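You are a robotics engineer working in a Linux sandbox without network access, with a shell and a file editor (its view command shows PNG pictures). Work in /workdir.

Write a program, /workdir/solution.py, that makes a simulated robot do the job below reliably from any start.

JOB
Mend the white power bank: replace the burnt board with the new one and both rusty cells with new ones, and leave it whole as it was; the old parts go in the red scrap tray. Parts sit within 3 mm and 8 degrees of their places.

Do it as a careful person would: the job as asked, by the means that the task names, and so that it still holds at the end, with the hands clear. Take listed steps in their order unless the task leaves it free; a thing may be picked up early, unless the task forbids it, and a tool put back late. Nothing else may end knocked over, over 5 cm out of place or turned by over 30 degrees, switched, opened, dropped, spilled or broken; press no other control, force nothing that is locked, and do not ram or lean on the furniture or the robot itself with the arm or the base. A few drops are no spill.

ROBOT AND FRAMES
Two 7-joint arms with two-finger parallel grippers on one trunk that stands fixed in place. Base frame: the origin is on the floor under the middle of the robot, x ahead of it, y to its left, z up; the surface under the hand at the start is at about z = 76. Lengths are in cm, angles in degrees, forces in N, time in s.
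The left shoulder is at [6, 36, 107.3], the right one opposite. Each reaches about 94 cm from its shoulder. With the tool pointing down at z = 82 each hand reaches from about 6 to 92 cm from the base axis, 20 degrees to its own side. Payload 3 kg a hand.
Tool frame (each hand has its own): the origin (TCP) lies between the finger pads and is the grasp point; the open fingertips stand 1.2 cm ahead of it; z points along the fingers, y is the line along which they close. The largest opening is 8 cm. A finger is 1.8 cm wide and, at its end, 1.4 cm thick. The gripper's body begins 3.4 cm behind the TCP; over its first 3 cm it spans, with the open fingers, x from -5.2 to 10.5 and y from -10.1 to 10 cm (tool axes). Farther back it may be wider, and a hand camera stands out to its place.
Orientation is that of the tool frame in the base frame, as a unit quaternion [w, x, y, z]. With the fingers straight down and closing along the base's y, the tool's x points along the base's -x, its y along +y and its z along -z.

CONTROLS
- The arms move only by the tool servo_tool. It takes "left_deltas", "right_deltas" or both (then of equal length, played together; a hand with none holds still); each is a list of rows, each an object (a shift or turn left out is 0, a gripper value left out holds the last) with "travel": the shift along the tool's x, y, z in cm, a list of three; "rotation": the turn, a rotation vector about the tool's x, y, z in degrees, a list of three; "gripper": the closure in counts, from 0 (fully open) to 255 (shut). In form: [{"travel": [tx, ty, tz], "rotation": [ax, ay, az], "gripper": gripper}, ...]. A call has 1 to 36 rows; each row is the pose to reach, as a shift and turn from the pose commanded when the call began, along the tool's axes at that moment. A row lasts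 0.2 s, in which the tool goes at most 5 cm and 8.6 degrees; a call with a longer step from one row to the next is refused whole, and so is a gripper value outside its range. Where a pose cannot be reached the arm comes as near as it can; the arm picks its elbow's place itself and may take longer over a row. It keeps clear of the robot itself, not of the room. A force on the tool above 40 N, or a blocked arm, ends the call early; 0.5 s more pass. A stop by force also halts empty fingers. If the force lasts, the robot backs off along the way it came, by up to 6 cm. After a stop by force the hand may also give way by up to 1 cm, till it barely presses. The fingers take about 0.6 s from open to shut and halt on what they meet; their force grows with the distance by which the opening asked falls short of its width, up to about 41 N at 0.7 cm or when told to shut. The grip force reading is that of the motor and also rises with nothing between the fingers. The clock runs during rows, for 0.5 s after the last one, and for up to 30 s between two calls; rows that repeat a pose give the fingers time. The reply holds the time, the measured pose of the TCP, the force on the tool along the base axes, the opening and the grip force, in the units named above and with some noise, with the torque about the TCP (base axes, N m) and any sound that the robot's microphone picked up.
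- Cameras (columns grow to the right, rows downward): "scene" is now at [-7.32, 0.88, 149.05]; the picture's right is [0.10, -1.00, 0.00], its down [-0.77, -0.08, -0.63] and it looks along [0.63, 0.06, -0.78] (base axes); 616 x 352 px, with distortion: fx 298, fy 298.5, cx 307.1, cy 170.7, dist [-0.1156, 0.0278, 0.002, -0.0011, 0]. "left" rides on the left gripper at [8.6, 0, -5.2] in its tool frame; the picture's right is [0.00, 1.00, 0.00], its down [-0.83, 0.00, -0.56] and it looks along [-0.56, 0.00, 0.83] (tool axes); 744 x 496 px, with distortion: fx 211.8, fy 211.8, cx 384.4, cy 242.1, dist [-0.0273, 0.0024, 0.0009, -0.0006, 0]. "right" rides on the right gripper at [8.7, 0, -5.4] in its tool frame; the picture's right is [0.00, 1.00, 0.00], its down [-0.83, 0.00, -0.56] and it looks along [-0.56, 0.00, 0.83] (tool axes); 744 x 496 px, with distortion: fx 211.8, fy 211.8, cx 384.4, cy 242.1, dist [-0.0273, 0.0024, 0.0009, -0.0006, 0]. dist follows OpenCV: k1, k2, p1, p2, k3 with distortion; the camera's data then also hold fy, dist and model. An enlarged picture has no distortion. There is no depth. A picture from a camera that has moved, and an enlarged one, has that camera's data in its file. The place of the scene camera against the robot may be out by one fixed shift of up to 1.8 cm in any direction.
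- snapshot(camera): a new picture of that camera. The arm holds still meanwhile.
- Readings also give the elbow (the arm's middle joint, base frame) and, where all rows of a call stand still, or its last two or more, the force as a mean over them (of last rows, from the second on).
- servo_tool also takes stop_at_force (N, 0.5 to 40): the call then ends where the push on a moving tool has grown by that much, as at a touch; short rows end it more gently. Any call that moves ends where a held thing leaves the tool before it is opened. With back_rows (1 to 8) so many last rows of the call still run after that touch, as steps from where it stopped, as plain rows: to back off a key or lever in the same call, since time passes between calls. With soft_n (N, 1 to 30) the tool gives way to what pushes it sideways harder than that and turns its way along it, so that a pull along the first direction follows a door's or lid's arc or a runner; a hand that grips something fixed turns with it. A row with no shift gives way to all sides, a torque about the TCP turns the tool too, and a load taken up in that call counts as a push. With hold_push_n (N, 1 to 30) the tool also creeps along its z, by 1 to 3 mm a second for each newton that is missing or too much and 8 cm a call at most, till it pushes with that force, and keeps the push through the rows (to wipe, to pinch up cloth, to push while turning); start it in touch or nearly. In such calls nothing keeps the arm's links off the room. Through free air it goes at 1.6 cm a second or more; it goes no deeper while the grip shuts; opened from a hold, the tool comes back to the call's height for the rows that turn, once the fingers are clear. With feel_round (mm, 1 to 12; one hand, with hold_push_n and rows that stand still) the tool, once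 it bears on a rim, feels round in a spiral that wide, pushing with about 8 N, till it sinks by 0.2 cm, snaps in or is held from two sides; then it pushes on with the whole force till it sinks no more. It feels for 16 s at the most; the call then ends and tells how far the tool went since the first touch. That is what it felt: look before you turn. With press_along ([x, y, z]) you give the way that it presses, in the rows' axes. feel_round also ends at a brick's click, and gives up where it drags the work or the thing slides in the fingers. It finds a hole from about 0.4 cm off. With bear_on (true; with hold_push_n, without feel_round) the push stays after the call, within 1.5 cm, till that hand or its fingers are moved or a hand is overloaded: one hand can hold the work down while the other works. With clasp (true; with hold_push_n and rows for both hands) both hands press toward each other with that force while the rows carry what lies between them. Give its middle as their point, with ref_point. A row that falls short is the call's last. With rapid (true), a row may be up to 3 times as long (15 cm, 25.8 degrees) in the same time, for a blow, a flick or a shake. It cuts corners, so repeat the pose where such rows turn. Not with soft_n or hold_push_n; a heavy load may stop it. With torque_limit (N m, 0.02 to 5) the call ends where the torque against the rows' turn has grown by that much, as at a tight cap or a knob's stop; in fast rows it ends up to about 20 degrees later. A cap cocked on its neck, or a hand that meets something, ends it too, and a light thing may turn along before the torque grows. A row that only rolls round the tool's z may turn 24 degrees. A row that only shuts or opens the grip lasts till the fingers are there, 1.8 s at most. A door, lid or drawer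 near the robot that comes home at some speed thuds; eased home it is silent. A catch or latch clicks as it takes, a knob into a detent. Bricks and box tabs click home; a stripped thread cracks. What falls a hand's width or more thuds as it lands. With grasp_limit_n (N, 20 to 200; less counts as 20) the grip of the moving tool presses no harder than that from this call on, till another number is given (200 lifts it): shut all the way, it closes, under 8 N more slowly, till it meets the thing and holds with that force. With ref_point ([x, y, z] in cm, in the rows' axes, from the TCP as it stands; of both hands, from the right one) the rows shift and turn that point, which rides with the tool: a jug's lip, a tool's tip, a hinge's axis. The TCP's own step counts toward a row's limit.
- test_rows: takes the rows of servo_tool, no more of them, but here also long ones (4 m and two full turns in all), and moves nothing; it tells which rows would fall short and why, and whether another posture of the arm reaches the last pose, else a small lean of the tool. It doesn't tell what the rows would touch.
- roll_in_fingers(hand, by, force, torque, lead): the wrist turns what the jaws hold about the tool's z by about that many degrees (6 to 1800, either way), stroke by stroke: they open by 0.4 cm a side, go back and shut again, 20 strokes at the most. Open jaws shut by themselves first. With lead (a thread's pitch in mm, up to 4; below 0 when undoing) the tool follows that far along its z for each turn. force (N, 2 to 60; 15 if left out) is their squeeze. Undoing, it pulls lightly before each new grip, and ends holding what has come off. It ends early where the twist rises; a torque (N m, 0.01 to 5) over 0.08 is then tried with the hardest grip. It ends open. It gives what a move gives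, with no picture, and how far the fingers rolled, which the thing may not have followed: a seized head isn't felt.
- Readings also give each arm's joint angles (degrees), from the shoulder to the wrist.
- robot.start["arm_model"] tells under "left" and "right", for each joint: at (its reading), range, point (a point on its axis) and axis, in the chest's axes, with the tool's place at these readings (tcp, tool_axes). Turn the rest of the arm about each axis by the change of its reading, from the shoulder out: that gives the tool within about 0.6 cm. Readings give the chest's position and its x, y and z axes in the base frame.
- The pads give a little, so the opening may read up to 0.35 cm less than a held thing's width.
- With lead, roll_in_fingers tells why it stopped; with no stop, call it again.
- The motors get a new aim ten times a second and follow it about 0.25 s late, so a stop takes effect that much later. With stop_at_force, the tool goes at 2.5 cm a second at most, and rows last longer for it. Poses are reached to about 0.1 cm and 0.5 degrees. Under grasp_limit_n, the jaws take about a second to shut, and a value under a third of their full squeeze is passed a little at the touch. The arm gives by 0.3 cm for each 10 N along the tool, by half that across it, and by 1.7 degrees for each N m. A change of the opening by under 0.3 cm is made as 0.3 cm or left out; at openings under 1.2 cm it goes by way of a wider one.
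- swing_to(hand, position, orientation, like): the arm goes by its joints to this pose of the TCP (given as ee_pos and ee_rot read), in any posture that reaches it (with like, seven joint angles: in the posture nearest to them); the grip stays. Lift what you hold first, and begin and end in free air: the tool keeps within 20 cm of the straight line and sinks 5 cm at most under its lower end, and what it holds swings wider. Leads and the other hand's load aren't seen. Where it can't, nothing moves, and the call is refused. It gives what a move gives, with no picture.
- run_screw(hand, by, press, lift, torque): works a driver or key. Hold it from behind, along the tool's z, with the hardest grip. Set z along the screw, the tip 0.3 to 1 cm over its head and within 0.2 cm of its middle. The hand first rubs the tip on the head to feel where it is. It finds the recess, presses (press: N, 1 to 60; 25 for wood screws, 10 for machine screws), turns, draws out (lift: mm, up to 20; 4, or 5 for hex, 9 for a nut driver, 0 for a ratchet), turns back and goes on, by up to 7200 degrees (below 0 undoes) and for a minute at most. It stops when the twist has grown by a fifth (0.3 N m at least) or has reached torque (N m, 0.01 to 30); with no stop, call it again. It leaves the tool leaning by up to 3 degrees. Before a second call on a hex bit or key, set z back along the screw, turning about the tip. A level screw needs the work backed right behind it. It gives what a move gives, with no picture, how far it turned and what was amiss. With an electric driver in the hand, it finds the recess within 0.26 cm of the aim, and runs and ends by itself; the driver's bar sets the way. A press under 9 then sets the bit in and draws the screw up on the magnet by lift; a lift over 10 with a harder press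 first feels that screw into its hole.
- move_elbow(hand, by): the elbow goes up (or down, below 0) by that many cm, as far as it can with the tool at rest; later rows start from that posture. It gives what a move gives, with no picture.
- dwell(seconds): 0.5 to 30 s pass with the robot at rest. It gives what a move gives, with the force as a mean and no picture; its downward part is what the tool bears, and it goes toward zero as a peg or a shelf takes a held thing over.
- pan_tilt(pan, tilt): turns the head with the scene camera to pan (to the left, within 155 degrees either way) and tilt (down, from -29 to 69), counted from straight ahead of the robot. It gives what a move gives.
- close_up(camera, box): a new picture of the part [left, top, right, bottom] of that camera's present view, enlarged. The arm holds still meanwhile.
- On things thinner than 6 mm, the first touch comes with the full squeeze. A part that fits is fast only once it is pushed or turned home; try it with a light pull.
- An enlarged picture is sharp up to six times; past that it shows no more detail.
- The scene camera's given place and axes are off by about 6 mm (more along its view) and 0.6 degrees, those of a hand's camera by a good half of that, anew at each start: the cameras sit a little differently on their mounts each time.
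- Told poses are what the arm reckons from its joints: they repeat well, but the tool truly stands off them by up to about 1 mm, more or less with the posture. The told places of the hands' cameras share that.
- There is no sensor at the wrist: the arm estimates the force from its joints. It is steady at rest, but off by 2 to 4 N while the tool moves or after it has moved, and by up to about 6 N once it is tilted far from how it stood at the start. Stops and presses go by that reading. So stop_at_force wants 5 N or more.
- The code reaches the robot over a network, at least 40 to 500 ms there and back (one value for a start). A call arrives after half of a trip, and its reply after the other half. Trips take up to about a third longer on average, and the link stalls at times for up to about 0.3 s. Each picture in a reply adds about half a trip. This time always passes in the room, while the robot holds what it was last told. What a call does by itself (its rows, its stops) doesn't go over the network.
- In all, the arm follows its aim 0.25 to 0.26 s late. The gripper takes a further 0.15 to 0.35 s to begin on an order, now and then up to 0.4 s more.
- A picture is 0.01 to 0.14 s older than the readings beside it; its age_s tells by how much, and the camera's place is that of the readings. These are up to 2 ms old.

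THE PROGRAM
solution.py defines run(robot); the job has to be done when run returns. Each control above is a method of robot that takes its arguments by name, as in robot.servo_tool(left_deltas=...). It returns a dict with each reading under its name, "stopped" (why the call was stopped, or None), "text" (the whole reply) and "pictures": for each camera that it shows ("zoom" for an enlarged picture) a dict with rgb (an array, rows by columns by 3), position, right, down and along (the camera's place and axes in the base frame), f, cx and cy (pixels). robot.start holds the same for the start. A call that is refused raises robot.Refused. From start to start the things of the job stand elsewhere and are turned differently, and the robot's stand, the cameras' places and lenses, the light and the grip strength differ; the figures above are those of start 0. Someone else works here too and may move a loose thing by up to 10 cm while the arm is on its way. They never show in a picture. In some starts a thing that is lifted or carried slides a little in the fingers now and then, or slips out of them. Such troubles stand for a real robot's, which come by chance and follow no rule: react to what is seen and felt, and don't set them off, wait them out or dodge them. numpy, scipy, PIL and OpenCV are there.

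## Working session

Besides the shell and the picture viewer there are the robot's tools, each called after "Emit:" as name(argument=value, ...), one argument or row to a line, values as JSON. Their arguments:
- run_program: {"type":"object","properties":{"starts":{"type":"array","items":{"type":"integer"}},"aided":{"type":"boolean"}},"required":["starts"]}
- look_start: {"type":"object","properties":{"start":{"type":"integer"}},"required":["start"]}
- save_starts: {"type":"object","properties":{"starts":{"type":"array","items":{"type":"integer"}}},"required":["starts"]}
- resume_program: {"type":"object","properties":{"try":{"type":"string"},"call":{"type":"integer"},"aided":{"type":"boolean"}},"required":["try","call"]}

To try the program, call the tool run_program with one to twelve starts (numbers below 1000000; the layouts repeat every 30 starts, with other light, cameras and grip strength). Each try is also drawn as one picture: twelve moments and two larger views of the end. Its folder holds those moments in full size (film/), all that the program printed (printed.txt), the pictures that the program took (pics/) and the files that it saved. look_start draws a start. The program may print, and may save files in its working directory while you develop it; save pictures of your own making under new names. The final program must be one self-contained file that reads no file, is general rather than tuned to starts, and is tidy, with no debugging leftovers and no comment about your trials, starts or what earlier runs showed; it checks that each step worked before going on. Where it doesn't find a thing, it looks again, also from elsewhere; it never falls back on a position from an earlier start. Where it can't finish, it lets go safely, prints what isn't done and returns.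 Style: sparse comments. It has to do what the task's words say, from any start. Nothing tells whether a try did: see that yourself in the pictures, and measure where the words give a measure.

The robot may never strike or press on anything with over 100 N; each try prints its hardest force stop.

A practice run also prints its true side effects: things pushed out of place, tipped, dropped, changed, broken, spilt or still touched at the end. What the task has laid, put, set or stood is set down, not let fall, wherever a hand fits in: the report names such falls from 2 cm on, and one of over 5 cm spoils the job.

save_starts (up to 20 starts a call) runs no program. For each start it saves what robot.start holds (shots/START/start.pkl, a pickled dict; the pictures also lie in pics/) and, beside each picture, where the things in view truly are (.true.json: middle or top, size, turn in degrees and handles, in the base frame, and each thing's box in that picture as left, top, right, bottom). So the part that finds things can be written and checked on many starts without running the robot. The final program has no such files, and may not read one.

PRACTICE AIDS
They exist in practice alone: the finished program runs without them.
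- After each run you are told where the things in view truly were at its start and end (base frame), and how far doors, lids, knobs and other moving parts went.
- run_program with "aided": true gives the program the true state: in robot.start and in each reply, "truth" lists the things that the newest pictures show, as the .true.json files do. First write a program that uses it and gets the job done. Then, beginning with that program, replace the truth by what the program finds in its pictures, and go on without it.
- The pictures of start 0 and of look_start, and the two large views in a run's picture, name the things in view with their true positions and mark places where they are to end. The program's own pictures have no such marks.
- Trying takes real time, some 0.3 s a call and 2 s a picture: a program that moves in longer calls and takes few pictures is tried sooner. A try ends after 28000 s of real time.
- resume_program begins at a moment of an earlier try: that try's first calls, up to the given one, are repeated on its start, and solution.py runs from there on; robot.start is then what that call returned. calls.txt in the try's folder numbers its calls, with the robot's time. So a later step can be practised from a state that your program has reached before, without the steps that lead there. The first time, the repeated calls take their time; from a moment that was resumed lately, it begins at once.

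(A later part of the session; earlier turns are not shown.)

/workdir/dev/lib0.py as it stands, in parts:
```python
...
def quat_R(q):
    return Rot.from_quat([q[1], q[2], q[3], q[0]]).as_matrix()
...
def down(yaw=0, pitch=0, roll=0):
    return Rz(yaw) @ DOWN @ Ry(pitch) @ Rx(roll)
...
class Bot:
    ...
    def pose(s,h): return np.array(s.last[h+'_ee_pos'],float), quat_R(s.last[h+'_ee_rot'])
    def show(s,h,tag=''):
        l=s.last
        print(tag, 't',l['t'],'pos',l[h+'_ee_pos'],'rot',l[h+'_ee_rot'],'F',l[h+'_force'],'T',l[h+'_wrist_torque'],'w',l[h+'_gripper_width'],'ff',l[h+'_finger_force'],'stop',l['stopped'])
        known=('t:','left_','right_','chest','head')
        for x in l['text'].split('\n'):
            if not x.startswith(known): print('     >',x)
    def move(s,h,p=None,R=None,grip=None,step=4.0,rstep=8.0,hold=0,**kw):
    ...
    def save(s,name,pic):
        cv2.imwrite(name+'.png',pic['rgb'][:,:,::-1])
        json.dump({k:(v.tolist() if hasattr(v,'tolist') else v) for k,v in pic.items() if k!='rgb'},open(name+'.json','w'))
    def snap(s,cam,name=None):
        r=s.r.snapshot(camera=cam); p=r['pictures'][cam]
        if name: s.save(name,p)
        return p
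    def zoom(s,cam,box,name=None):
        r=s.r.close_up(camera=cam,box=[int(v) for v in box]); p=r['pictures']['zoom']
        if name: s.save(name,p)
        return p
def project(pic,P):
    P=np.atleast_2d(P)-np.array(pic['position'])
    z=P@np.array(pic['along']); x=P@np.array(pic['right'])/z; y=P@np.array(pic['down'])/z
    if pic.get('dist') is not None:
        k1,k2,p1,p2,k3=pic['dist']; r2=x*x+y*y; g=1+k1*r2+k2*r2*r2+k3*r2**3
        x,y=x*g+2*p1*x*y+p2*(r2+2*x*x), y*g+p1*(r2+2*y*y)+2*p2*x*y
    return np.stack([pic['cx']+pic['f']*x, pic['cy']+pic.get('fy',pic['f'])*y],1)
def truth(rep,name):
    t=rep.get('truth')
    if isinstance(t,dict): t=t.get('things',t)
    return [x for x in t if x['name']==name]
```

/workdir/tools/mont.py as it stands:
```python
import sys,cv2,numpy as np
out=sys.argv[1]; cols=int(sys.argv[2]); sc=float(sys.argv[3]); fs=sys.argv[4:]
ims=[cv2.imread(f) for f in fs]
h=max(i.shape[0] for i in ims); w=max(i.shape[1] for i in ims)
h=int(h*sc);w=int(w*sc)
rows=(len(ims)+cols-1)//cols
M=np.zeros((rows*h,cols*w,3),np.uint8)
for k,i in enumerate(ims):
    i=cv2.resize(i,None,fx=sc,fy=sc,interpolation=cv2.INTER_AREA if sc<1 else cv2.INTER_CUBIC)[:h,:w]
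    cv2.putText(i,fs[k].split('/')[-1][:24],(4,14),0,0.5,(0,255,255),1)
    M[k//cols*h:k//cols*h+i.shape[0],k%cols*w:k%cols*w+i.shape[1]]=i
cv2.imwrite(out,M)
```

```bash
cd /workdir; ls runs/004_start0 runs/004_start0/*/; cd runs/004_start0; head -c 1500 printed.txt; cat calls.txt | head -40
```

```text
runs/004_start0:
calls.txt
film
film.png
pics
printed.txt
solution.py
v0.json
v0.png
v1.json
v1.png
v2.json
v2.png
v3.json
v3.png
v4.json
v4.png
vz0.json
vz0.png
vz1.json
vz1.png
vz2.json
vz2.png
vz3.json
vz3.png
vz4.json
vz4.png
z_scene.json
z_scene.png
z_scene2.json
z_scene2.png

runs/004_start0/film/:
00_0s.png
01_6s.png
02_6s.png
03_11s.png
04_11s.png
05_19s.png
06_19s.png
07_24s.png
08_24s.png
09_34s.png
10_34s.png
11_40s.png

runs/004_start0/pics/:
000_left.json
000_left.png
000_right.json
000_right.png
000_scene.json
000_scene.png
001_zoom.json
001_zoom.png
002_zoom.json
002_zoom.png
007_right.json
007_right.png
008_zoom.json
008_zoom.png
013_right.json
013_right.png
014_zoom.json
014_zoom.png
019_right.json
019_right.png
020_zoom.json
020_zoom.png
025_right.json
025_right.png
026_zoom.json
026_zoom.png
031_right.json
031_right.png
032_zoom.json
032_zoom.png
<class 'list'> [{'name': 'green cell', 'centre': [43.5, 3.8, 79.2], 'size': [1.8, 1.8, 6.5], 'yaw': 163.0, 'tilt': 0, 'foot_top_z': [76.0, 82.5]}, {'name': 'green cell', 'centre': [43.0, -9.4, 79.2], 'size': [1.8, 1.8, 6.5], 'yaw': -148.0, 'tilt': 0, 'foot_top_z': [76.0, 82.5]}, {'name': 'new board', 'centre': [63.1, -18.5, 78.0], 'size': [8.0, 2.2, 1.2], 'yaw': 95.0, 'tilt': 0, 'foot_top_z': [77.4, 78.6]}, {'name': 'white outer shell', 'centre': [55.0, 6.0, 83.5], 'size': [9.4, 2.9, 7.7], 'yaw': -90.0, 'tilt': 0, 'foot_top_z': [79.6, 87.3]}, {'name': 'burnt board', 'centre': [55.0, 6.0, 86.4], 'size': [8.0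, 2.2, 1.2], 'yaw': -90.0, 'tilt': 0, 'foot_top_z': [85.8, 87.0]}, {'name': 'scrap', 'top': [55.0, 24.5, 76.4], 'size': [13.4, 10.4], 'yaw': -90.0}, {'name': 'alcohol dish', 'centre': [74.0, -18.0, 84.4], 'moves': 'slides', 'axis': [0.0, 0.0, -1.0], 'now': -0.0, 'shut_open': [0.0, 0.7]}, {'name': 'alcohol dispenser', 'centre': [74.0, -18.0, 79.7], 'size': [5.8, 5.8, 7.4], 'yaw': 90.0, 'tilt': 0, 'foot_top_z': [76.0, 83.4]}, {'name': 'warming plate dial', 'centre': [73.0, 30.8, 79.1], 'handles': [[72.8, 30.8, 79.1]], 'moves': 'turns', 'axis': [1.0, 0.0, 0.0], 'pivot': [73.7, 30.8, 79.1], 'now': -90.0, 'shut_open': [-90.0, 90.0]}, {'name': 'new parts stand', 'centre': [59.8, -13.0, 76.7], 'size': [15.0, 9.2, 1.4], 'yaw': -96.0, 'tilt': 0, 'foot_top_z': [76.0, 77.4]}, {'name': 'warming plate key', 'centre': [73.6, 25.2, 79.3], 'handles': [[73.4, 25.2, 79.3]], 'moves': 'slides'1 0.4 s close_up
2 1.1 s close_up
3 3.3 s servo_tool
4 5.6 s servo_tool
5 7.0 s servo_tool
6 7.5 s snapshot
7 8.1 s close_up
8 9.8 s servo_tool
9 10.9 s servo_tool
10 12.4 s servo_tool
11 12.8 s snapshot
12 13.4 s close_up
13 15.2 s servo_tool
14 18.5 s servo_tool
15 19.9 s servo_tool
16 20.5 s snapshot
17 21.1 s close_up
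18 22.6 s servo_tool
19 23.9 s servo_tool
20 25.6 s servo_tool
21 25.9 s snapshot
22 26.6 s close_up
23 28.6 s servo_tool
24 34.4 s servo_tool
25 36.1 s servo_tool
26 36.5 s snapshot
27 37.2 s close_up
28 39.1 s servo_tool
```

View /workdir/runs/004_start0/film.png

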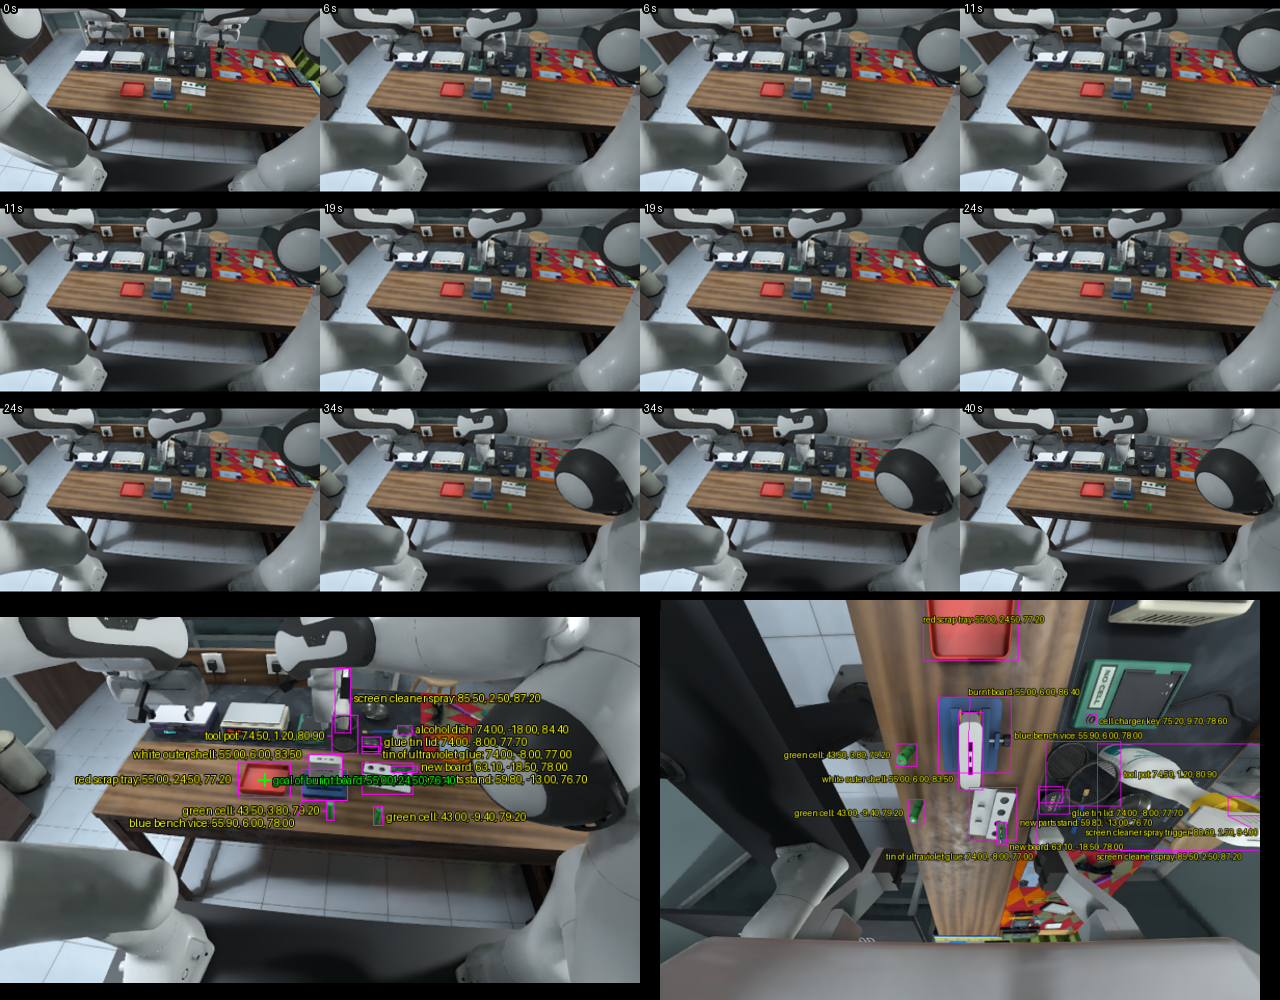

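```bash
cd /workdir; R=runs/004_start0; python3 tools/mont.py pics/m.png 2 1 $R/z_scene.png $R/z_scene2.png $R/vz0.png $R/vz1.png $R/vz2.png $R/vz3.png
```

```text
(no output)
```

View /workdir/pics/m.png

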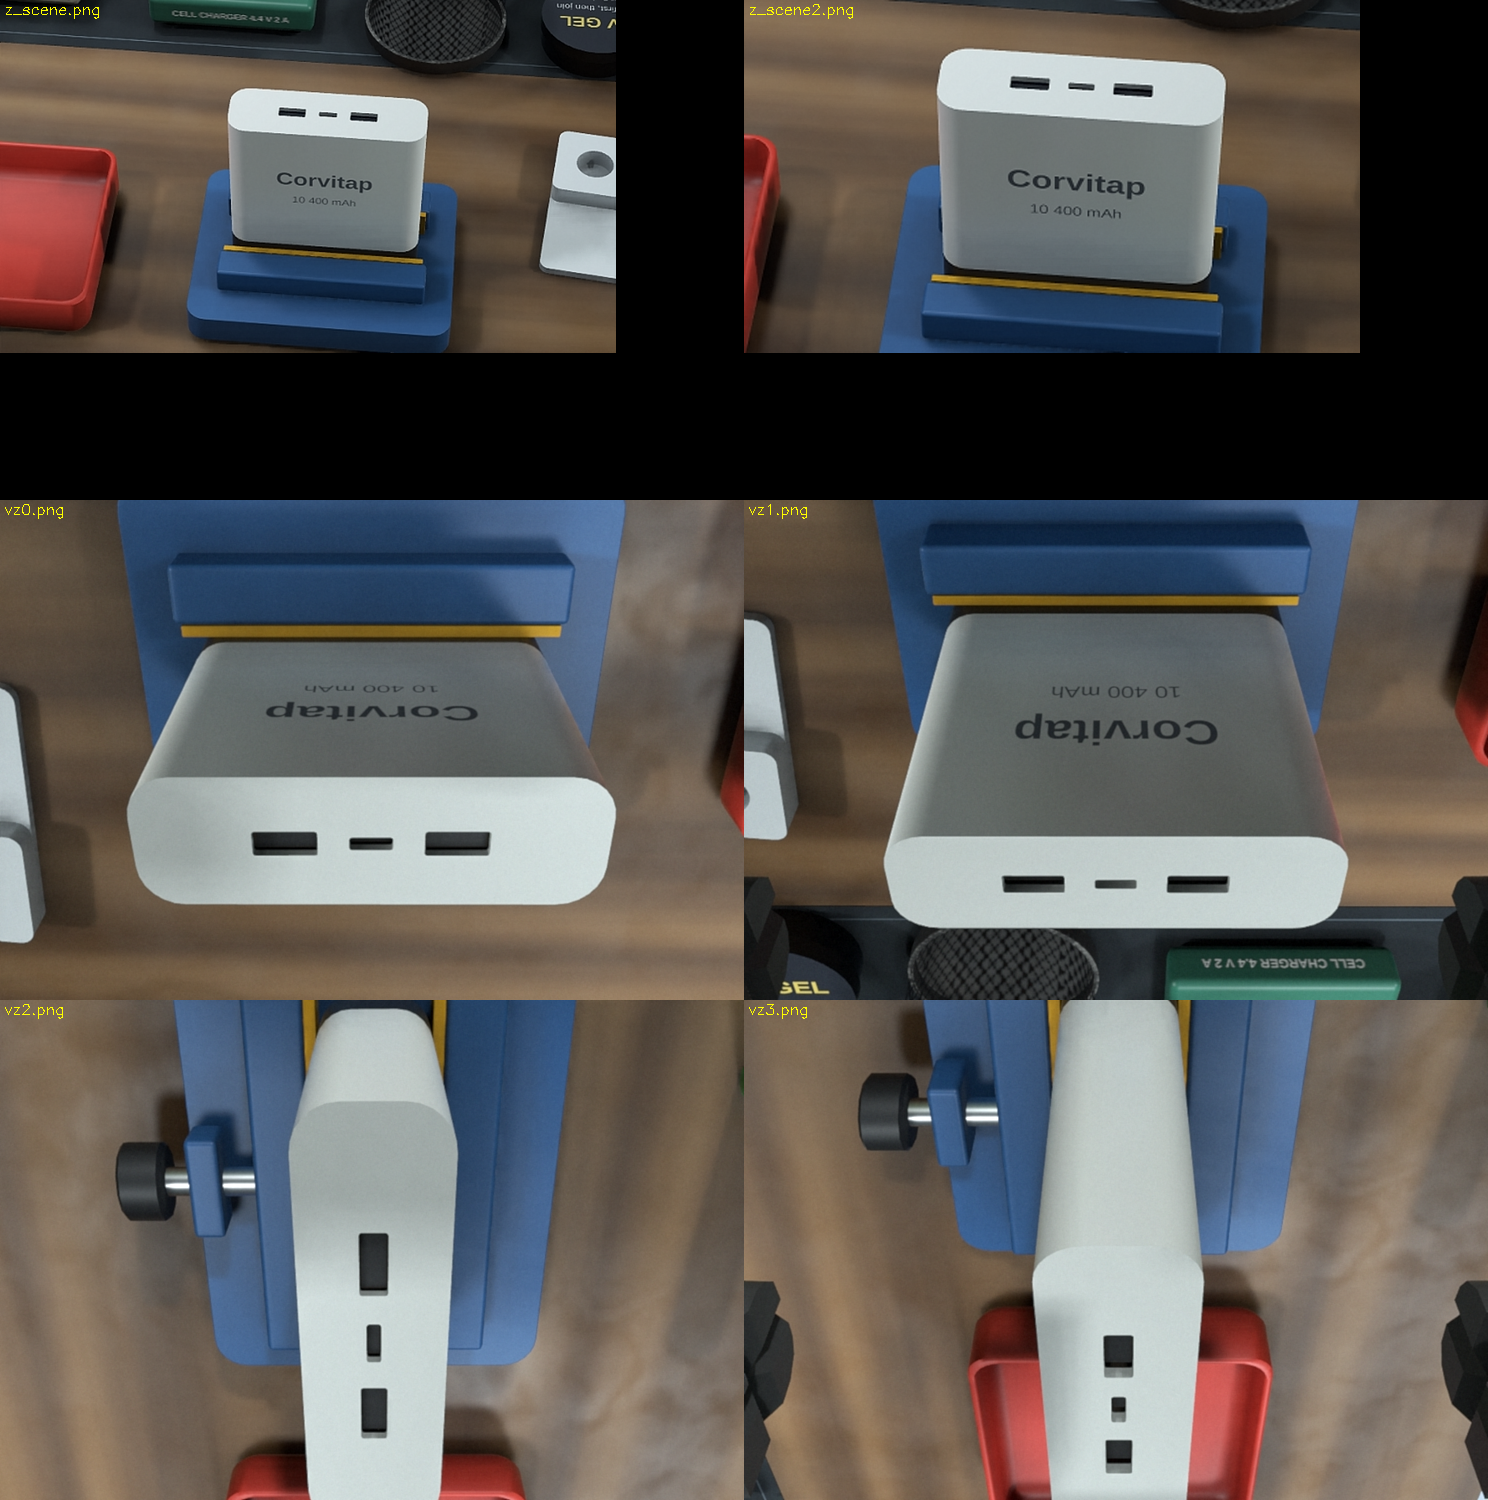

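```bash
cd /workdir; cat > dev/e2.py <<'E'
def tr(b,names=('shell','board','cell','frame','carrier','holder','base')):
    for t in b.last.get('truth',[]):
        if any(n in t['name'] for n in names) and 'charger' not in t['name']: print('      T',{k:v for k,v in t.items() if k!='box'})
def run(robot):
    b=Bot(robot)
    c=np.array(truth(robot.start,'white outer shell')[0]['centre'])
    b.move('right',[50,-35,105])
    b.move('left',c+[0,0,15],down(-90),grip=5); b.show('left')
    b.move('left',c+[0,0,2.0],down(-90),step=2); b.show('left')
    b.snap('left','g0')
    b.move('left',grip=0,hold=3); b.show('left')
    for i in range(6):
        p=b.cmd['left'][0]+[0,0,0.3]
        b.move('left',p,step=0.15,hold=2); b.show('left')
    b.snap('left','g1'); tr(b)
    b.move('left',c+[0,0,14],step=1); b.show('left')
    b.move('left',c+[0,30,20]); b.show('left')
    pic=b.snap('scene','s1')
    u=project(pic,c+[0,0,-1])[0]
    z=b.zoom('scene',[u[0]-25,u[1]-20,u[0]+25,u[1]+20],'z_scene2')
    for i,(yaw,off) in enumerate([(0,[8,0,11]),(0,[-6,0,8]),(90,[0,5,11]),(90,[0,-7,8])]):
        b.move('right',c+[0,0,20],down(yaw))
        b.move('right',c+off,down(yaw)); b.show('right')
        b.last=robot.snapshot(camera='right'); p=b.last['pictures']['right']; b.save(f'v{i}',p)
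        if i==0: print(b.last['truth'])
        u=project(p,c+[0,0,1])[0]
        z=b.zoom('right',[u[0]-90,u[1]-60,u[0]+90,u[1]+60],f'vz{i}')
        b.move('right',c+[0,0,20],down(yaw))
E
cat dev/lib0.py dev/e2.py > solution.py
```

```text
(no output)
```

Emit:
run_program(
  starts=[0],
  aided=true,
)

```text
start 0: the program ran to its end; ended at 60 s after 36 calls; force stops 0; side effects: pb shell is still touched; picture: runs/005_start0/film.png
truly, at the start (base frame, cm): green cell middle [43.5, 3.8, 79.2], turned 163.0 degrees; green cell middle [43.0, -9.4, 79.2], turned -148.0 degrees; new board middle [63.1, -18.5, 78.0], turned 95.0 degrees; white outer shell middle [55.0, 6.0, 83.5], turned -90.0 degrees; burnt board middle [55.0, 6.0, 86.4], turned -90.0 degrees; scrap top [55.0, 24.5, 76.4], turned -90.0 degrees; alcohol dish middle [74.0, -18.0, 84.4], slid to -0.0 (shut 0.0, open 0.7); alcohol dispenser middle [74.0, -18.0, 79.7], turned 90.0 degrees; warming plate dial middle [73.0, 30.8, 79.1], turned to -90.0 degrees (shut -90.0, open 90.0); new parts stand middle [59.8, -13.0, 76.7], turned -96.0 degrees; warming plate key middle [73.6, 25.2, 79.3], slid to -0.0 (shut 0.0, open 0.2); red scrap tray middle [55.0, 24.5, 77.2], turned -90.0 degrees; glue tin lid middle [74.0, -8.0, 77.7], turned 90.0 degrees; tin of ultraviolet glue middle [74.0, -8.0, 77.0], turned 90.0 degrees; warming plate middle [80.3, 33.0, 79.7], turned -90.0 degrees; tool pot middle [74.5, 1.2, 80.9], turned 90.0 degrees
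truly, at the end (base frame, cm): green cell middle [43.5, 3.8, 79.2], turned 163.0 degrees; green cell middle [55.0, 7.1, 82.0], turned -90.0 degrees; green cell middle [43.0, -9.4, 79.2], turned -148.0 degrees; green cell middle [55.0, 2.8, 82.0], turned -90.0 degrees; orange cell spacer middle [55.0, 6.0, 85.6], turned -90.0 degrees; new board middle [63.1, -18.5, 78.0], turned 95.0 degrees; white outer shell middle [55.0, 35.9, 101.4], turned -90.0 degrees; burnt board middle [55.0, 6.0, 86.4], turned -90.0 degrees; rusty cell middle [55.0, 9.2, 82.0], turned -90.0 degrees; rusty cell middle [55.0, 5.0, 82.0], turned -90.0 degrees; scrap top [55.0, 24.5, 76.4], turned -90.0 degrees; blue bench vice middle [55.9, 6.0, 78.0], turned -90.0 degrees; red scrap tray middle [55.0, 24.5, 77.2], turned -90.0 degrees; warming plate dial middle [73.0, 30.8, 79.1], turned to -90.0 degrees (shut -90.0, open 90.0); tool pot middle [74.5, 1.2, 80.9], turned 90.0 degrees; cell charger key middle [75.2, 9.7, 78.6], slid to -0.0 (shut 0.0, open 0.2)
truly, parts that move: alcohol dish slides from 0 (shut) to 7 (open) mm: -0 at the start, -0 to -0 on the way, -0 at the end; warming plate dial turns from -90 (shut) to 90 (open) degrees: -90 at the start, -90 to -90 on the way, -90 at the end; warming plate key slides from 0 (shut) to 2 (open) mm: -0 at the start, -0 to -0 on the way, -0 at the end; ultraviolet lamp box key slides from 0 (shut) to 2 (open) mm: -0 at the start, -0 to -0 on the way, -0 at the end; cell charger key slides from 0 (shut) to 2 (open) mm: -0 at the start, -0 to -0 on the way, -0 at the end
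ot_top_z': [78.8, 85.3]}, {'name': 'green cell', 'centre': [43.0, -9.4, 79.2], 'size': [1.8, 1.8, 6.5], 'yaw': -148.0, 'tilt': 0, 'foot_top_z': [76.0, 82.5]}, {'name': 'green cell', 'centre': [55.0, 2.8, 82.0], 'size': [1.8, 1.8, 6.5], 'yaw': -90.0, 'tilt': 0, 'foot_top_z': [78.8, 85.3]}, {'name': 'orange cell spacer', 'centre': [55.0, 6.0, 85.6], 'size': [8.7, 2.4, 1.5], 'yaw': -90.0, 'tilt': 0, 'foot_top_z': [84.9, 86.4]}, {'name': 'new board', 'centre': [63.1, -18.5, 78.0], 'size': [8.0, 2.2, 1.2], 'yaw': 95.0, 'tilt': 0, 'foot_top_z': [77.4, 78.6]}, {'name': 'white outer shell', 'centre': [55.0, 35.9, 101.4], 'size': [9.4, 2.9, 7.7], 'yaw': -90.0, 'tilt': 0, 'foot_top_z': [97.6, 105.3]}, {'name': 'burnt board', 'centre': [55.0, 6.0, 86.4], 'size': [8.0, 2.2, 1.2], 'yaw': -90.0, 'tilt': 0, 'foot_top_z': [85.8, 87.0]}, {'name': 'rusty cell', 'centre': [55.0, 9.2, 82.0], 'size': [1.8, 1.8, 6.5], 'yaw': -90.0, 'tilt': 0, 'foot_top_z': [78.8, 85.3]}, {'name': 'rusty cell', 'centre': [55.0, 5.0, 82.0], 'size': [1.8, 1.8, 6.5], 'yaw': -90.0, 'tilt': 0, 'foot_top_z': [78.8, 85.3]}, {'name': 'scrap', 'top': [55.0, 24.5, 76.4], 'size': [13.4, 10.4], 'yaw': -90.0}, {'name': 'blue bench vice', 'centre': [55.9, 6.0, 78.0], 'size': [13.2, 12.2, 4.1], 'yaw': -90.0, 'tilt': 0, 'foot_top_z': [76.0, 80.1]}, {'name': 'tool pot', 'centre': [74.5, 1.2, 80.9], 'size': [8.0, 8.0, 9.8], 'yaw': 90.0, 'tilt': 0, 'foot_top_z': [76.0, 85.8]}, {'name': 'cell charger key', 'centre': [75.2, 9.7, 78.6], 'handles': [[75.2, 9.7, 78.7]], 'moves': 'slides', 'axis': [0.0, 0.0, -1.0], 'now': -0.0, 'shut_open': [0.0, 0.2]}, {'name': 'screen cleaner spray', 'centre': [85.5, 2.5, 87.2], 'size': [9.9, 5.2, 22.5], 'yaw': -180.0, 'tilt': 0, 'foot_top_z': [76.0, 98.5]}, {'name': 'glue tin lid', 'centre': [74.0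, -8.0, 77.7], 'size': [6.3, 6.3, 0.8], 'yaw': 90.0, 'tilt': 0, 'foot_top_z': [77.4, 78.1]}]
 t 41.8 pos [48.95, 6.03, 91.55] rot [0.001, 0.0, 1.0, 0.0] F [-0.1, -0.1, 1.0] T [0.05, -0.03, 0.08] w 8.0 ff 0.1 stop None
     > right joints allow a turn about the tool's z of: [70.0, -290.0]
 t 49.7 pos [54.89, 11.07, 94.6] rot [-0.001, -0.707, 0.708, -0.002] F [-0.5, -0.9, -1.0] T [0.1, -0.07, -0.07] w 8.0 ff 0.0 stop None
     > right joints allow a turn about the tool's z of: [170.0, -190.0]
 t 56.4 pos [55.02, -0.97, 91.49] rot [0.0, -0.707, 0.708, -0.001] F [-0.8, 0.0, 1.3] T [0.07, -0.05, -0.08] w 8.0 ff 0.1 stop None
     > right joints allow a turn about the tool's z of: [180.0, -190.0]
```

```bash
cd /workdir; R=runs/005_start0; grep -v 'joints allow' $R/printed.txt | cut -c1-220 | head -30; python3 tools/mont.py pics/m.png 2 1 $R/z_scene2.png $R/g0.png $R/vz0.png $R/vz1.png $R/vz2.png $R/vz3.png
```

```text
 t 5.5 pos [54.99, 5.94, 98.46] rot [-0.002, 0.708, 0.706, 0.0] F [1.8, -0.7, 0.7] T [-0.04, 0.11, 0.13] w 5.0 ff 0.1 stop None
 t 7.8 pos [54.96, 5.93, 85.5] rot [-0.001, 0.706, 0.708, -0.002] F [0.3, -0.8, 1.1] T [-0.05, -0.1, 0.08] w 5.0 ff 0.0 stop None
 t 10.8 pos [54.99, 5.97, 85.5] rot [-0.001, 0.706, 0.708, -0.002] F [0.7, -0.6, 0.5] T [-0.07, -0.08, 0.05] w 2.85 ff 40.8 stop None
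 t 12.5 pos [54.99, 5.99, 85.8] rot [-0.001, 0.706, 0.708, -0.002] F [0.7, -0.7, 0.5] T [0.04, 0.1, 0.07] w 2.85 ff 40.7 stop None
     > heard: pop
 t 14.2 pos [54.98, 5.98, 86.06] rot [-0.001, 0.706, 0.708, -0.002] F [0.9, -1.1, 0.8] T [0.1, 0.14, 0.07] w 2.85 ff 40.6 stop None
 t 15.9 pos [54.97, 5.96, 86.35] rot [-0.001, 0.706, 0.708, -0.002] F [1.1, -0.9, 0.4] T [0.09, 0.17, 0.19] w 2.85 ff 40.7 stop None
 t 17.6 pos [54.98, 5.96, 86.69] rot [-0.001, 0.706, 0.708, -0.002] F [0.6, -0.7, -0.3] T [0.17, 0.12, 0.18] w 2.85 ff 41.2 stop None
 t 19.5 pos [54.99, 5.97, 87.02] rot [-0.001, 0.706, 0.708, -0.002] F [0.2, -0.6, -0.5] T [0.21, 0.04, 0.15] w 2.85 ff 41.7 stop None
 t 21.1 pos [54.98, 5.97, 87.24] rot [-0.001, 0.706, 0.708, -0.002] F [0.5, -0.8, -0.3] T [0.18, 0.09, 0.18] w 2.85 ff 40.8 stop None
      T {'name': 'green cell', 'centre': [43.5, 3.8, 79.2], 'size': [1.8, 1.8, 6.5], 'yaw': 163.0, 'tilt': 0, 'foot_top_z': [76.0, 82.5]}
      T {'name': 'green cell', 'centre': [43.0, -9.4, 79.2], 'size': [1.8, 1.8, 6.5], 'yaw': -148.0, 'tilt': 0, 'foot_top_z': [76.0, 82.5]}
      T {'name': 'new board', 'centre': [63.1, -18.5, 78.0], 'size': [8.0, 2.2, 1.2], 'yaw': 95.0, 'tilt': 0, 'foot_top_z': [77.4, 78.6]}
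      T {'name': 'white outer shell', 'centre': [55.0, 6.0, 85.2], 'size': [9.4, 2.9, 7.7], 'yaw': -90.0, 'tilt': 0, 'foot_top_z': [81.3, 89.0]}
      T {'name': 'burnt board', 'centre': [55.0, 6.0, 86.4], 'size': [8.0, 2.2, 1.2], 'yaw': -90.0, 'tilt': 0, 'foot_top_z': [85.8, 87.0]}
 t 24.8 pos [54.99, 5.97, 97.5] rot [-0.001, 0.706, 0.708, -0.002] F [1.5, 0.5, 0.3] T [-0.08, 0.1, 0.24] w 2.85 ff 41.0 stop None
 t 28.1 pos [55.05, 35.91, 103.48] rot [-0.001, 0.706, 0.708, -0.002] F [-0.2, -1.3, 0.7] T [0.15, -0.02, 0.17] w 2.85 ff 40.9 stop None
 t 35.7 pos [63.01, 5.98, 94.53] rot [0.0, 0.0, 1.0, 0.0] F [-1.6, -0.8, -0.8] T [0.06, -0.18, 0.02] w 8.0 ff 0.1 stop None
[{'name': 'green cell', 'centre': [43.5, 3.8, 79.2], 'size': [1.8, 1.8, 6.5], 'yaw': 163.0, 'tilt': 0, 'foot_top_z': [76.0, 82.5]}, {'name': 'green cell', 'centre': [55.0, 7.1, 82.0], 'size': [1.8, 1.8, 6.5], 'yaw': -90.
 t 41.8 pos [48.95, 6.03, 91.55] rot [0.001, 0.0, 1.0, 0.0] F [-0.1, -0.1, 1.0] T [0.05, -0.03, 0.08] w 8.0 ff 0.1 stop None
 t 49.7 pos [54.89, 11.07, 94.6] rot [-0.001, -0.707, 0.708, -0.002] F [-0.5, -0.9, -1.0] T [0.1, -0.07, -0.07] w 8.0 ff 0.0 stop None
 t 56.4 pos [55.02, -0.97, 91.49] rot [0.0, -0.707, 0.708, -0.001] F [-0.8, 0.0, 1.3] T [0.07, -0.05, -0.08] w 8.0 ff 0.1 stop None
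```

View /workdir/pics/m.png

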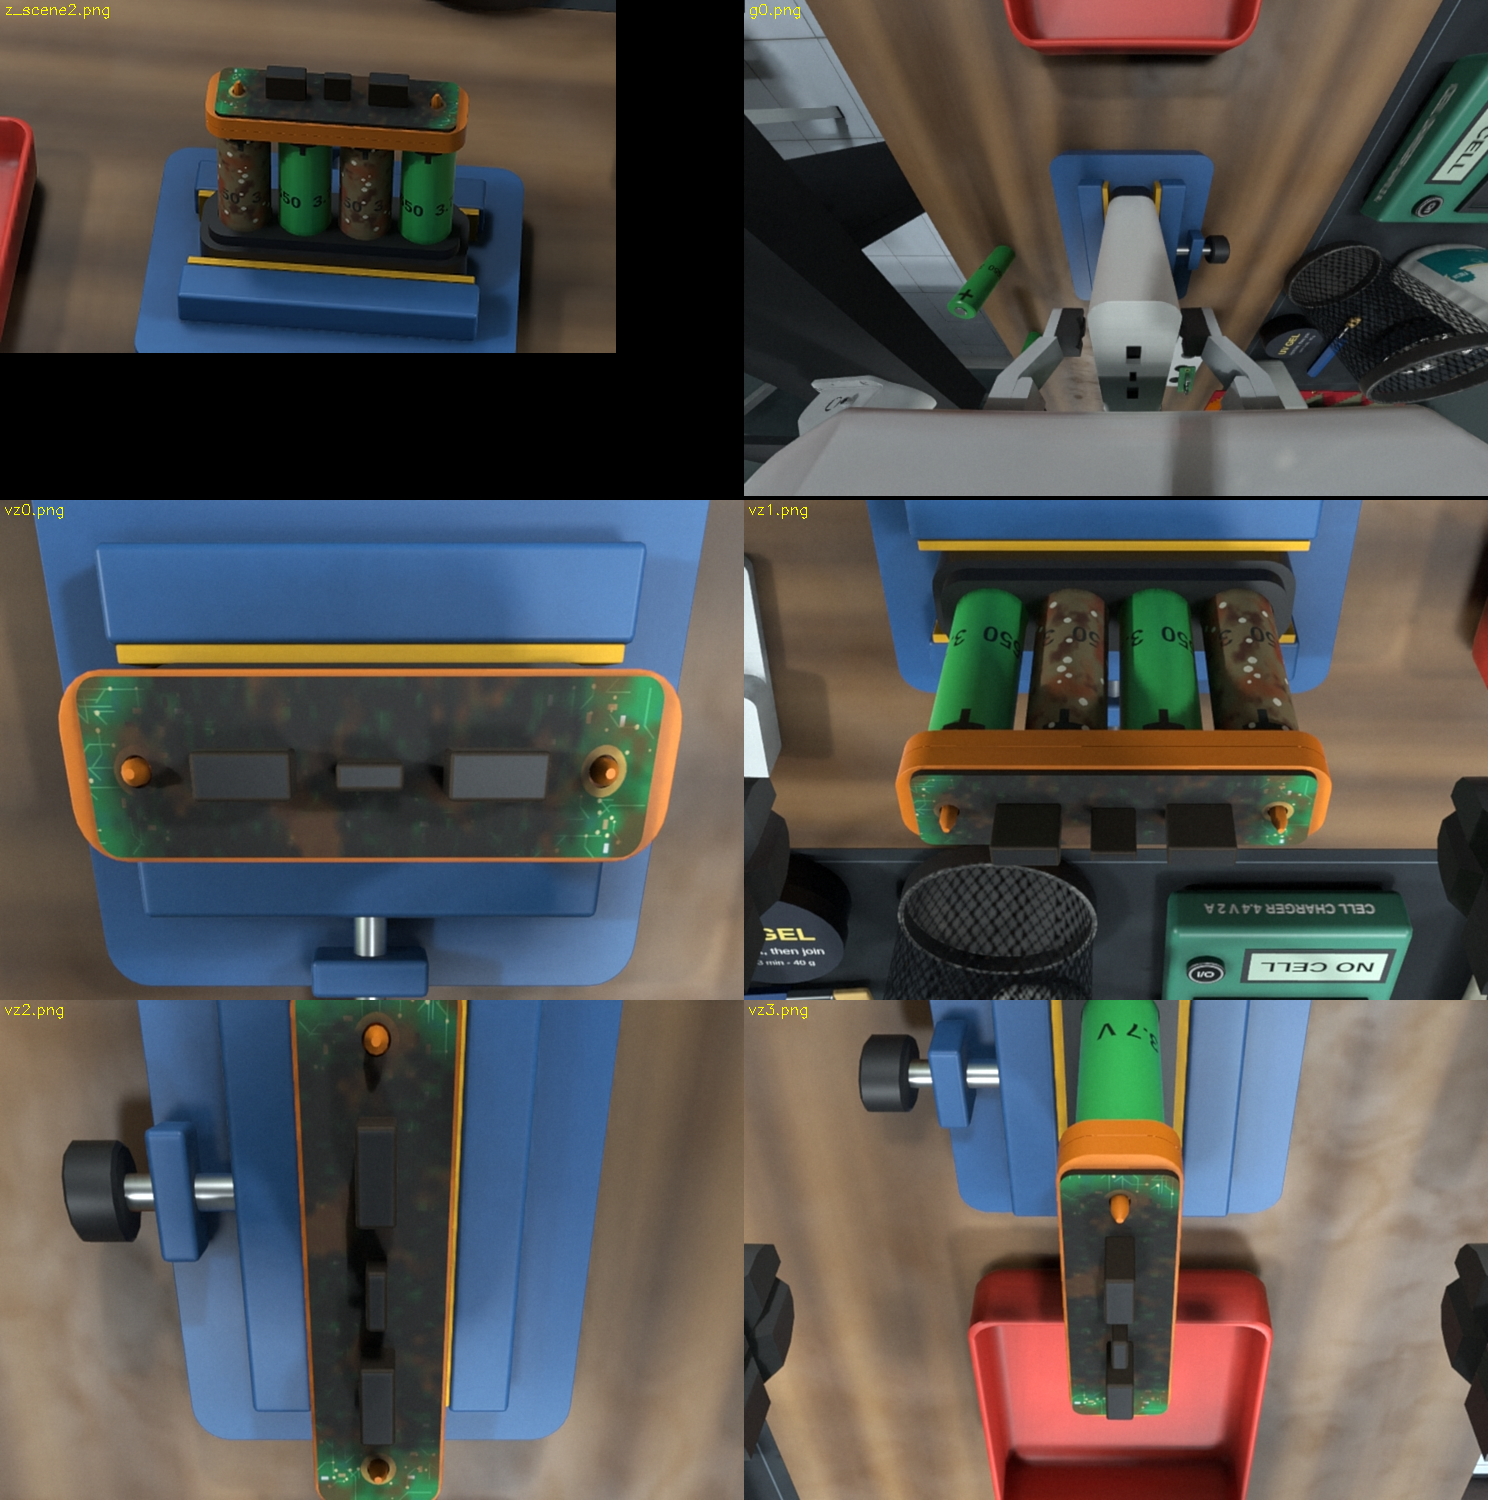

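```bash
cd /workdir; cat >> dev/lib0.py <<'E'
def tr(b,names=('shell','board','cell','spacer')):
    for t in b.last.get('truth',[]):
        if any(n in t['name'] for n in names) and 'charger' not in t['name']: print('      T',t['name'],t['centre'],t.get('yaw'),t.get('tilt'),t.get('foot_top_z'))
def zoom_at(b,cam,P,half,name=None):
    p0,R0=b.pose(cam) if cam!='scene' else (None,None)
    if cam=='scene': pic=b.r.start['pictures']['scene']
    else:
        s=b.r.start; pic=dict(s['pictures'][cam]); ps=np.array(s[cam+'_ee_pos']); Rs=quat_R(s[cam+'_ee_rot'])
        M=R0@Rs.T
        pic['position']=p0+M@(pic['position']-ps)
        for k in ('right','down','along'): pic[k]=M@pic[k]
    u=project(pic,P)[0]; H,W=pic['rgb'].shape[:2]
    hx,hy=half,half*H/W
    u=[np.clip(u[0],hx,W-hx),np.clip(u[1],hy,H-hy)]
    z=b.zoom(cam,[u[0]-hx,u[1]-hy,u[0]+hx,u[1]+hy])
    if name:
        z=dict(z)
        if cam!='scene': z['ee_pos']=p0; z['ee_R']=R0
        b.save(name,z)
    return z
E
cat > dev/e3.py <<'E'
def run(robot):
    b=Bot(robot)
    c=np.array(truth(robot.start,'white outer shell')[0]['centre'])
    nb=np.array(truth(robot.start,'new board')[0]['centre'])
    ce=[np.array(t['centre']) for t in truth(robot.start,'green cell')]
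    st=np.array(truth(robot.start,'new parts stand')[0]['centre'])
    # fingers seen by the other hand
    b.move('left',[50,15,100],down(90))
    b.move('right',[50,-12,100],down(90,-56))
    b.show('right')
    for w in (8,4,2,0):
        b.move('left',grip=w,hold=3); b.show('left')
        zoom_at(b,'right',[50,15,101],60,f'fa{w}')
        b.snap('left',f'own{w}')
        zoom_at(b,'left',[50,15,100],70,f'ownz{w}')
    b.move('left',grip=2,R=down(0),hold=3)
    zoom_at(b,'right',[50,15,101],60,f'fb2')
    b.snap('right','fbw')
    b.move('left',[50,40,105],down(0))
    b.move('right',[50,-20,100],down(0))
    b.move('right',nb+[8,0,12],down(0)); zoom_at(b,'right',nb,70,'nb0')
    b.move('right',nb+[-4,0,10],down(0)); zoom_at(b,'right',nb,70,'nb1')
    b.move('right',st+[2,0,16],down(0)); zoom_at(b,'right',st,110,'st0')
    b.move('right',ce[1]+[5,0,12],down(0)); zoom_at(b,'right',ce[1],60,'ce0')
    b.move('right',ce[1]+[-4,0,8],down(0)); zoom_at(b,'right',ce[1],70,'ce1')
    # fingertip heights
    b.move('right',[42,-25,90],down(0))
    for w in (8,4,2,0):
        b.move('right',[42,-25,79.5],grip=w,hold=2)
        b.move('right',[42,-25,76],step=0.12,stop_at_force=6); b.show('right')
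        b.last=robot.dwell(seconds=0.5); b.show('right')
        b.move('right',[42,-25,80])
E
cat dev/lib0.py dev/e3.py > solution.py
```

```text
(no output)
```

Emit:
run_program(
  starts=[0],
  aided=true,
)

```text
start 0: the program ran to its end; ended at 88 s after 50 calls; force stops 0; side effects: none; picture: runs/006_start0/film.png
truly, at the start (base frame, cm): green cell middle [43.5, 3.8, 79.2], turned 163.0 degrees; green cell middle [43.0, -9.4, 79.2], turned -148.0 degrees; new board middle [63.1, -18.5, 78.0], turned 95.0 degrees; white outer shell middle [55.0, 6.0, 83.5], turned -90.0 degrees; burnt board middle [55.0, 6.0, 86.4], turned -90.0 degrees; scrap top [55.0, 24.5, 76.4], turned -90.0 degrees; alcohol dish middle [74.0, -18.0, 84.4], slid to -0.0 (shut 0.0, open 0.7); alcohol dispenser middle [74.0, -18.0, 79.7], turned 90.0 degrees; warming plate dial middle [73.0, 30.8, 79.1], turned to -90.0 degrees (shut -90.0, open 90.0); new parts stand middle [59.8, -13.0, 76.7], turned -96.0 degrees; warming plate key middle [73.6, 25.2, 79.3], slid to -0.0 (shut 0.0, open 0.2); red scrap tray middle [55.0, 24.5, 77.2], turned -90.0 degrees; glue tin lid middle [74.0, -8.0, 77.7], turned 90.0 degrees; tin of ultraviolet glue middle [74.0, -8.0, 77.0], turned 90.0 degrees; warming plate middle [80.3, 33.0, 79.7], turned -90.0 degrees; tool pot middle [74.5, 1.2, 80.9], turned 90.0 degrees
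truly, at the end (base frame, cm): green cell middle [43.5, 3.8, 79.2], turned 163.0 degrees; green cell middle [43.0, -9.4, 79.2], turned -148.0 degrees; new board middle [63.1, -18.5, 78.0], turned 95.0 degrees; white outer shell middle [55.0, 6.0, 83.5], turned -90.0 degrees; burnt board middle [55.0, 6.0, 86.4], turned -90.0 degrees; scrap top [55.0, 24.5, 76.4], turned -90.0 degrees; new parts stand middle [59.8, -13.0, 76.7], turned -96.0 degrees; red scrap tray middle [55.0, 24.5, 77.2], turned -90.0 degrees; alcohol dispenser middle [74.0, -18.0, 79.7], turned 90.0 degrees; alcohol dish middle [74.0, -18.0, 84.4], slid to -0.0 (shut 0.0, open 0.7); blue bench vice middle [55.9, 6.0, 78.0], turned -90.0 degrees; warming plate dial middle [73.0, 30.8, 79.1], turned to -90.0 degrees (shut -90.0, open 90.0); glue tin lid middle [74.0, -8.0, 77.7], turned 90.0 degrees; tin of ultraviolet glue middle [74.0, -8.0, 77.0], turned 90.0 degrees; blue back cover middle [76.5, -40.1, 76.1], turned -2.0 degrees; warming plate key middle [73.6, 25.2, 79.3], slid to -0.0 (shut 0.0, open 0.2)
truly, parts that move: alcohol dish slides from 0 (shut) to 7 (open) mm: -0 at the start, -0 to -0 on the way, -0 at the end; warming plate dial turns from -90 (shut) to 90 (open) degrees: -90 at the start, -90 to -90 on the way, -90 at the end; warming plate key slides from 0 (shut) to 2 (open) mm: -0 at the start, -0 to -0 on the way, -0 at the end; cell charger key slides from 0 (shut) to 2 (open) mm: -0 at the start, -0 to -0 on the way, -0 at the end; ultraviolet lamp box key slides from 0 (shut) to 2 (open) mm: -0 at the start, -0 to -0 on the way, -0 at the end
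 stopped in row 22 (right hand): the force on the tool changed by as much as was asked; the commanded pose now lies on the row's line, as far along as the tool got
     > right joints allow a turn about the tool's z of: [150.0, -280.0]
     > stopped in row 22 (right hand): the force on the tool changed by as much as was asked; the commanded pose now lies on the row's line, as far along as the tool got
 t 57.0 pos [42.0, -25.01, 77.23] rot [0.0, 0.001, 1.0, 0.0] F [-1.5, -2.6, 1.7] T [0.23, -0.1, 0.03] w 8.0 ff 0.0 stop None
 t 65.2 pos [42.02, -24.96, 77.23] rot [0.0, 0.0, 1.0, 0.0] F [-1.0, -1.2, 1.2] T [0.14, -0.08, 0.13] w 4.0 ff 0.1 stop stopped in row 22 (right hand): the force on the tool changed by as much as was asked; the commanded pose now lies on the row's line, as far along as the tool got
     > right joints allow a turn about the tool's z of: [150.0, -280.0]
     > stopped in row 22 (right hand): the force on the tool changed by as much as was asked; the commanded pose now lies on the row's line, as far along as the tool got
 t 66.6 pos [42.02, -24.95, 77.23] rot [0.0, 0.0, 1.0, -0.001] F [-0.9, -1.0, 0.8] T [0.13, -0.09, 0.13] w 4.0 ff 0.0 stop None
 t 75.0 pos [41.97, -25.02, 77.22] rot [0.0, 0.0, 1.0, 0.0] F [-1.2, -1.1, 0.9] T [0.08, -0.2, -0.02] w 2.0 ff 0.1 stop stopped in row 23 (right hand): the force on the tool changed by as much as was asked; the commanded pose now lies on the row's line, as far along as the tool got
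     > right joints allow a turn about the tool's z of: [150.0, -280.0]
     > stopped in row 23 (right hand): the force on the tool changed by as much as was asked; the commanded pose now lies on the row's line, as far along as the tool got
 t 76.6 pos [41.97, -25.01, 77.22] rot [0.0, 0.0, 1.0, -0.001] F [-1.0, -1.0, 0.8] T [0.08, -0.18, -0.02] w 2.0 ff 0.0 stop None
 t 85.2 pos [42.05, -25.04, 77.25] rot [0.0, 0.0, 1.0, -0.001] F [-2.0, -1.8, -0.6] T [0.12, -0.05, -0.06] w 0.0 ff 31.9 stop stopped in row 24 (right hand): the force on the tool changed by as much as was asked; the commanded pose now lies on the row's line, as far along as the tool got
     > right joints allow a turn about the tool's z of: [150.0, -280.0]
     > stopped in row 24 (right hand): the force on the tool changed by as much as was asked; the commanded pose now lies on the row's line, as far along as the tool got
 t 86.6 pos [41.94, -25.06, 77.23] rot [0.0, 0.0, 1.0, -0.001] F [-1.8, -1.5, -0.8] T [0.16, -0.06, -0.05] w 0.0 ff 31.8 stop None
```

```bash
cd /workdir; R=runs/006_start0; grep -v 'joints allow' $R/printed.txt | cut -c1-200 | head -8; python3 tools/mont.py pics/m.png 2 1 $R/fa8.png $R/fa2.png $R/fb2.png $R/fbw.png $R/ownz2.png $R/ownz0.png;  python3 tools/mont.py pics/m2.png 2 1 $R/nb0.png $R/nb1.png $R/st0.png $R/ce0.png $R/ce1.png $R/own2.png
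```

```text
 t 6.9 pos [50.02, -12.02, 100.0] rot [0.335, -0.623, 0.624, 0.333] F [-1.8, 1.6, 0.3] T [-0.1, -0.35, -0.18] w 8.0 ff 0.1 stop None
 t 8.7 pos [49.98, 14.98, 100.01] rot [-0.001, -0.706, 0.708, 0.001] F [1.0, 0.3, 0.1] T [-0.02, -0.01, 0.16] w 8.0 ff 0.1 stop None
 t 12.9 pos [49.98, 14.98, 100.01] rot [-0.001, -0.706, 0.708, 0.001] F [0.9, 0.2, 0.1] T [-0.01, -0.01, 0.14] w 4.0 ff 0.1 stop None
 t 17.0 pos [49.98, 14.98, 100.01] rot [-0.001, -0.706, 0.708, 0.001] F [0.9, 0.2, 0.1] T [-0.01, -0.02, 0.15] w 2.0 ff 0.2 stop None
 t 21.2 pos [49.98, 14.98, 100.01] rot [-0.001, -0.706, 0.708, 0.001] F [1.0, 0.2, 0.1] T [-0.01, 0.0, 0.15] w 0.0 ff 31.6 stop None
 t 55.6 pos [42.0, -25.02, 77.23] rot [0.0, 0.001, 1.0, 0.0] F [-1.6, -2.7, 1.6] T [0.24, -0.1, 0.03] w 8.0 ff 0.0 stop stopped in row 22 (right hand): the force on the tool changed by as much as was 
     > stopped in row 22 (right hand): the force on the tool changed by as much as was asked; the commanded pose now lies on the row's line, as far along as the tool got
 t 57.0 pos [42.0, -25.01, 77.23] rot [0.0, 0.001, 1.0, 0.0] F [-1.5, -2.6, 1.7] T [0.23, -0.1, 0.03] w 8.0 ff 0.0 stop None
```

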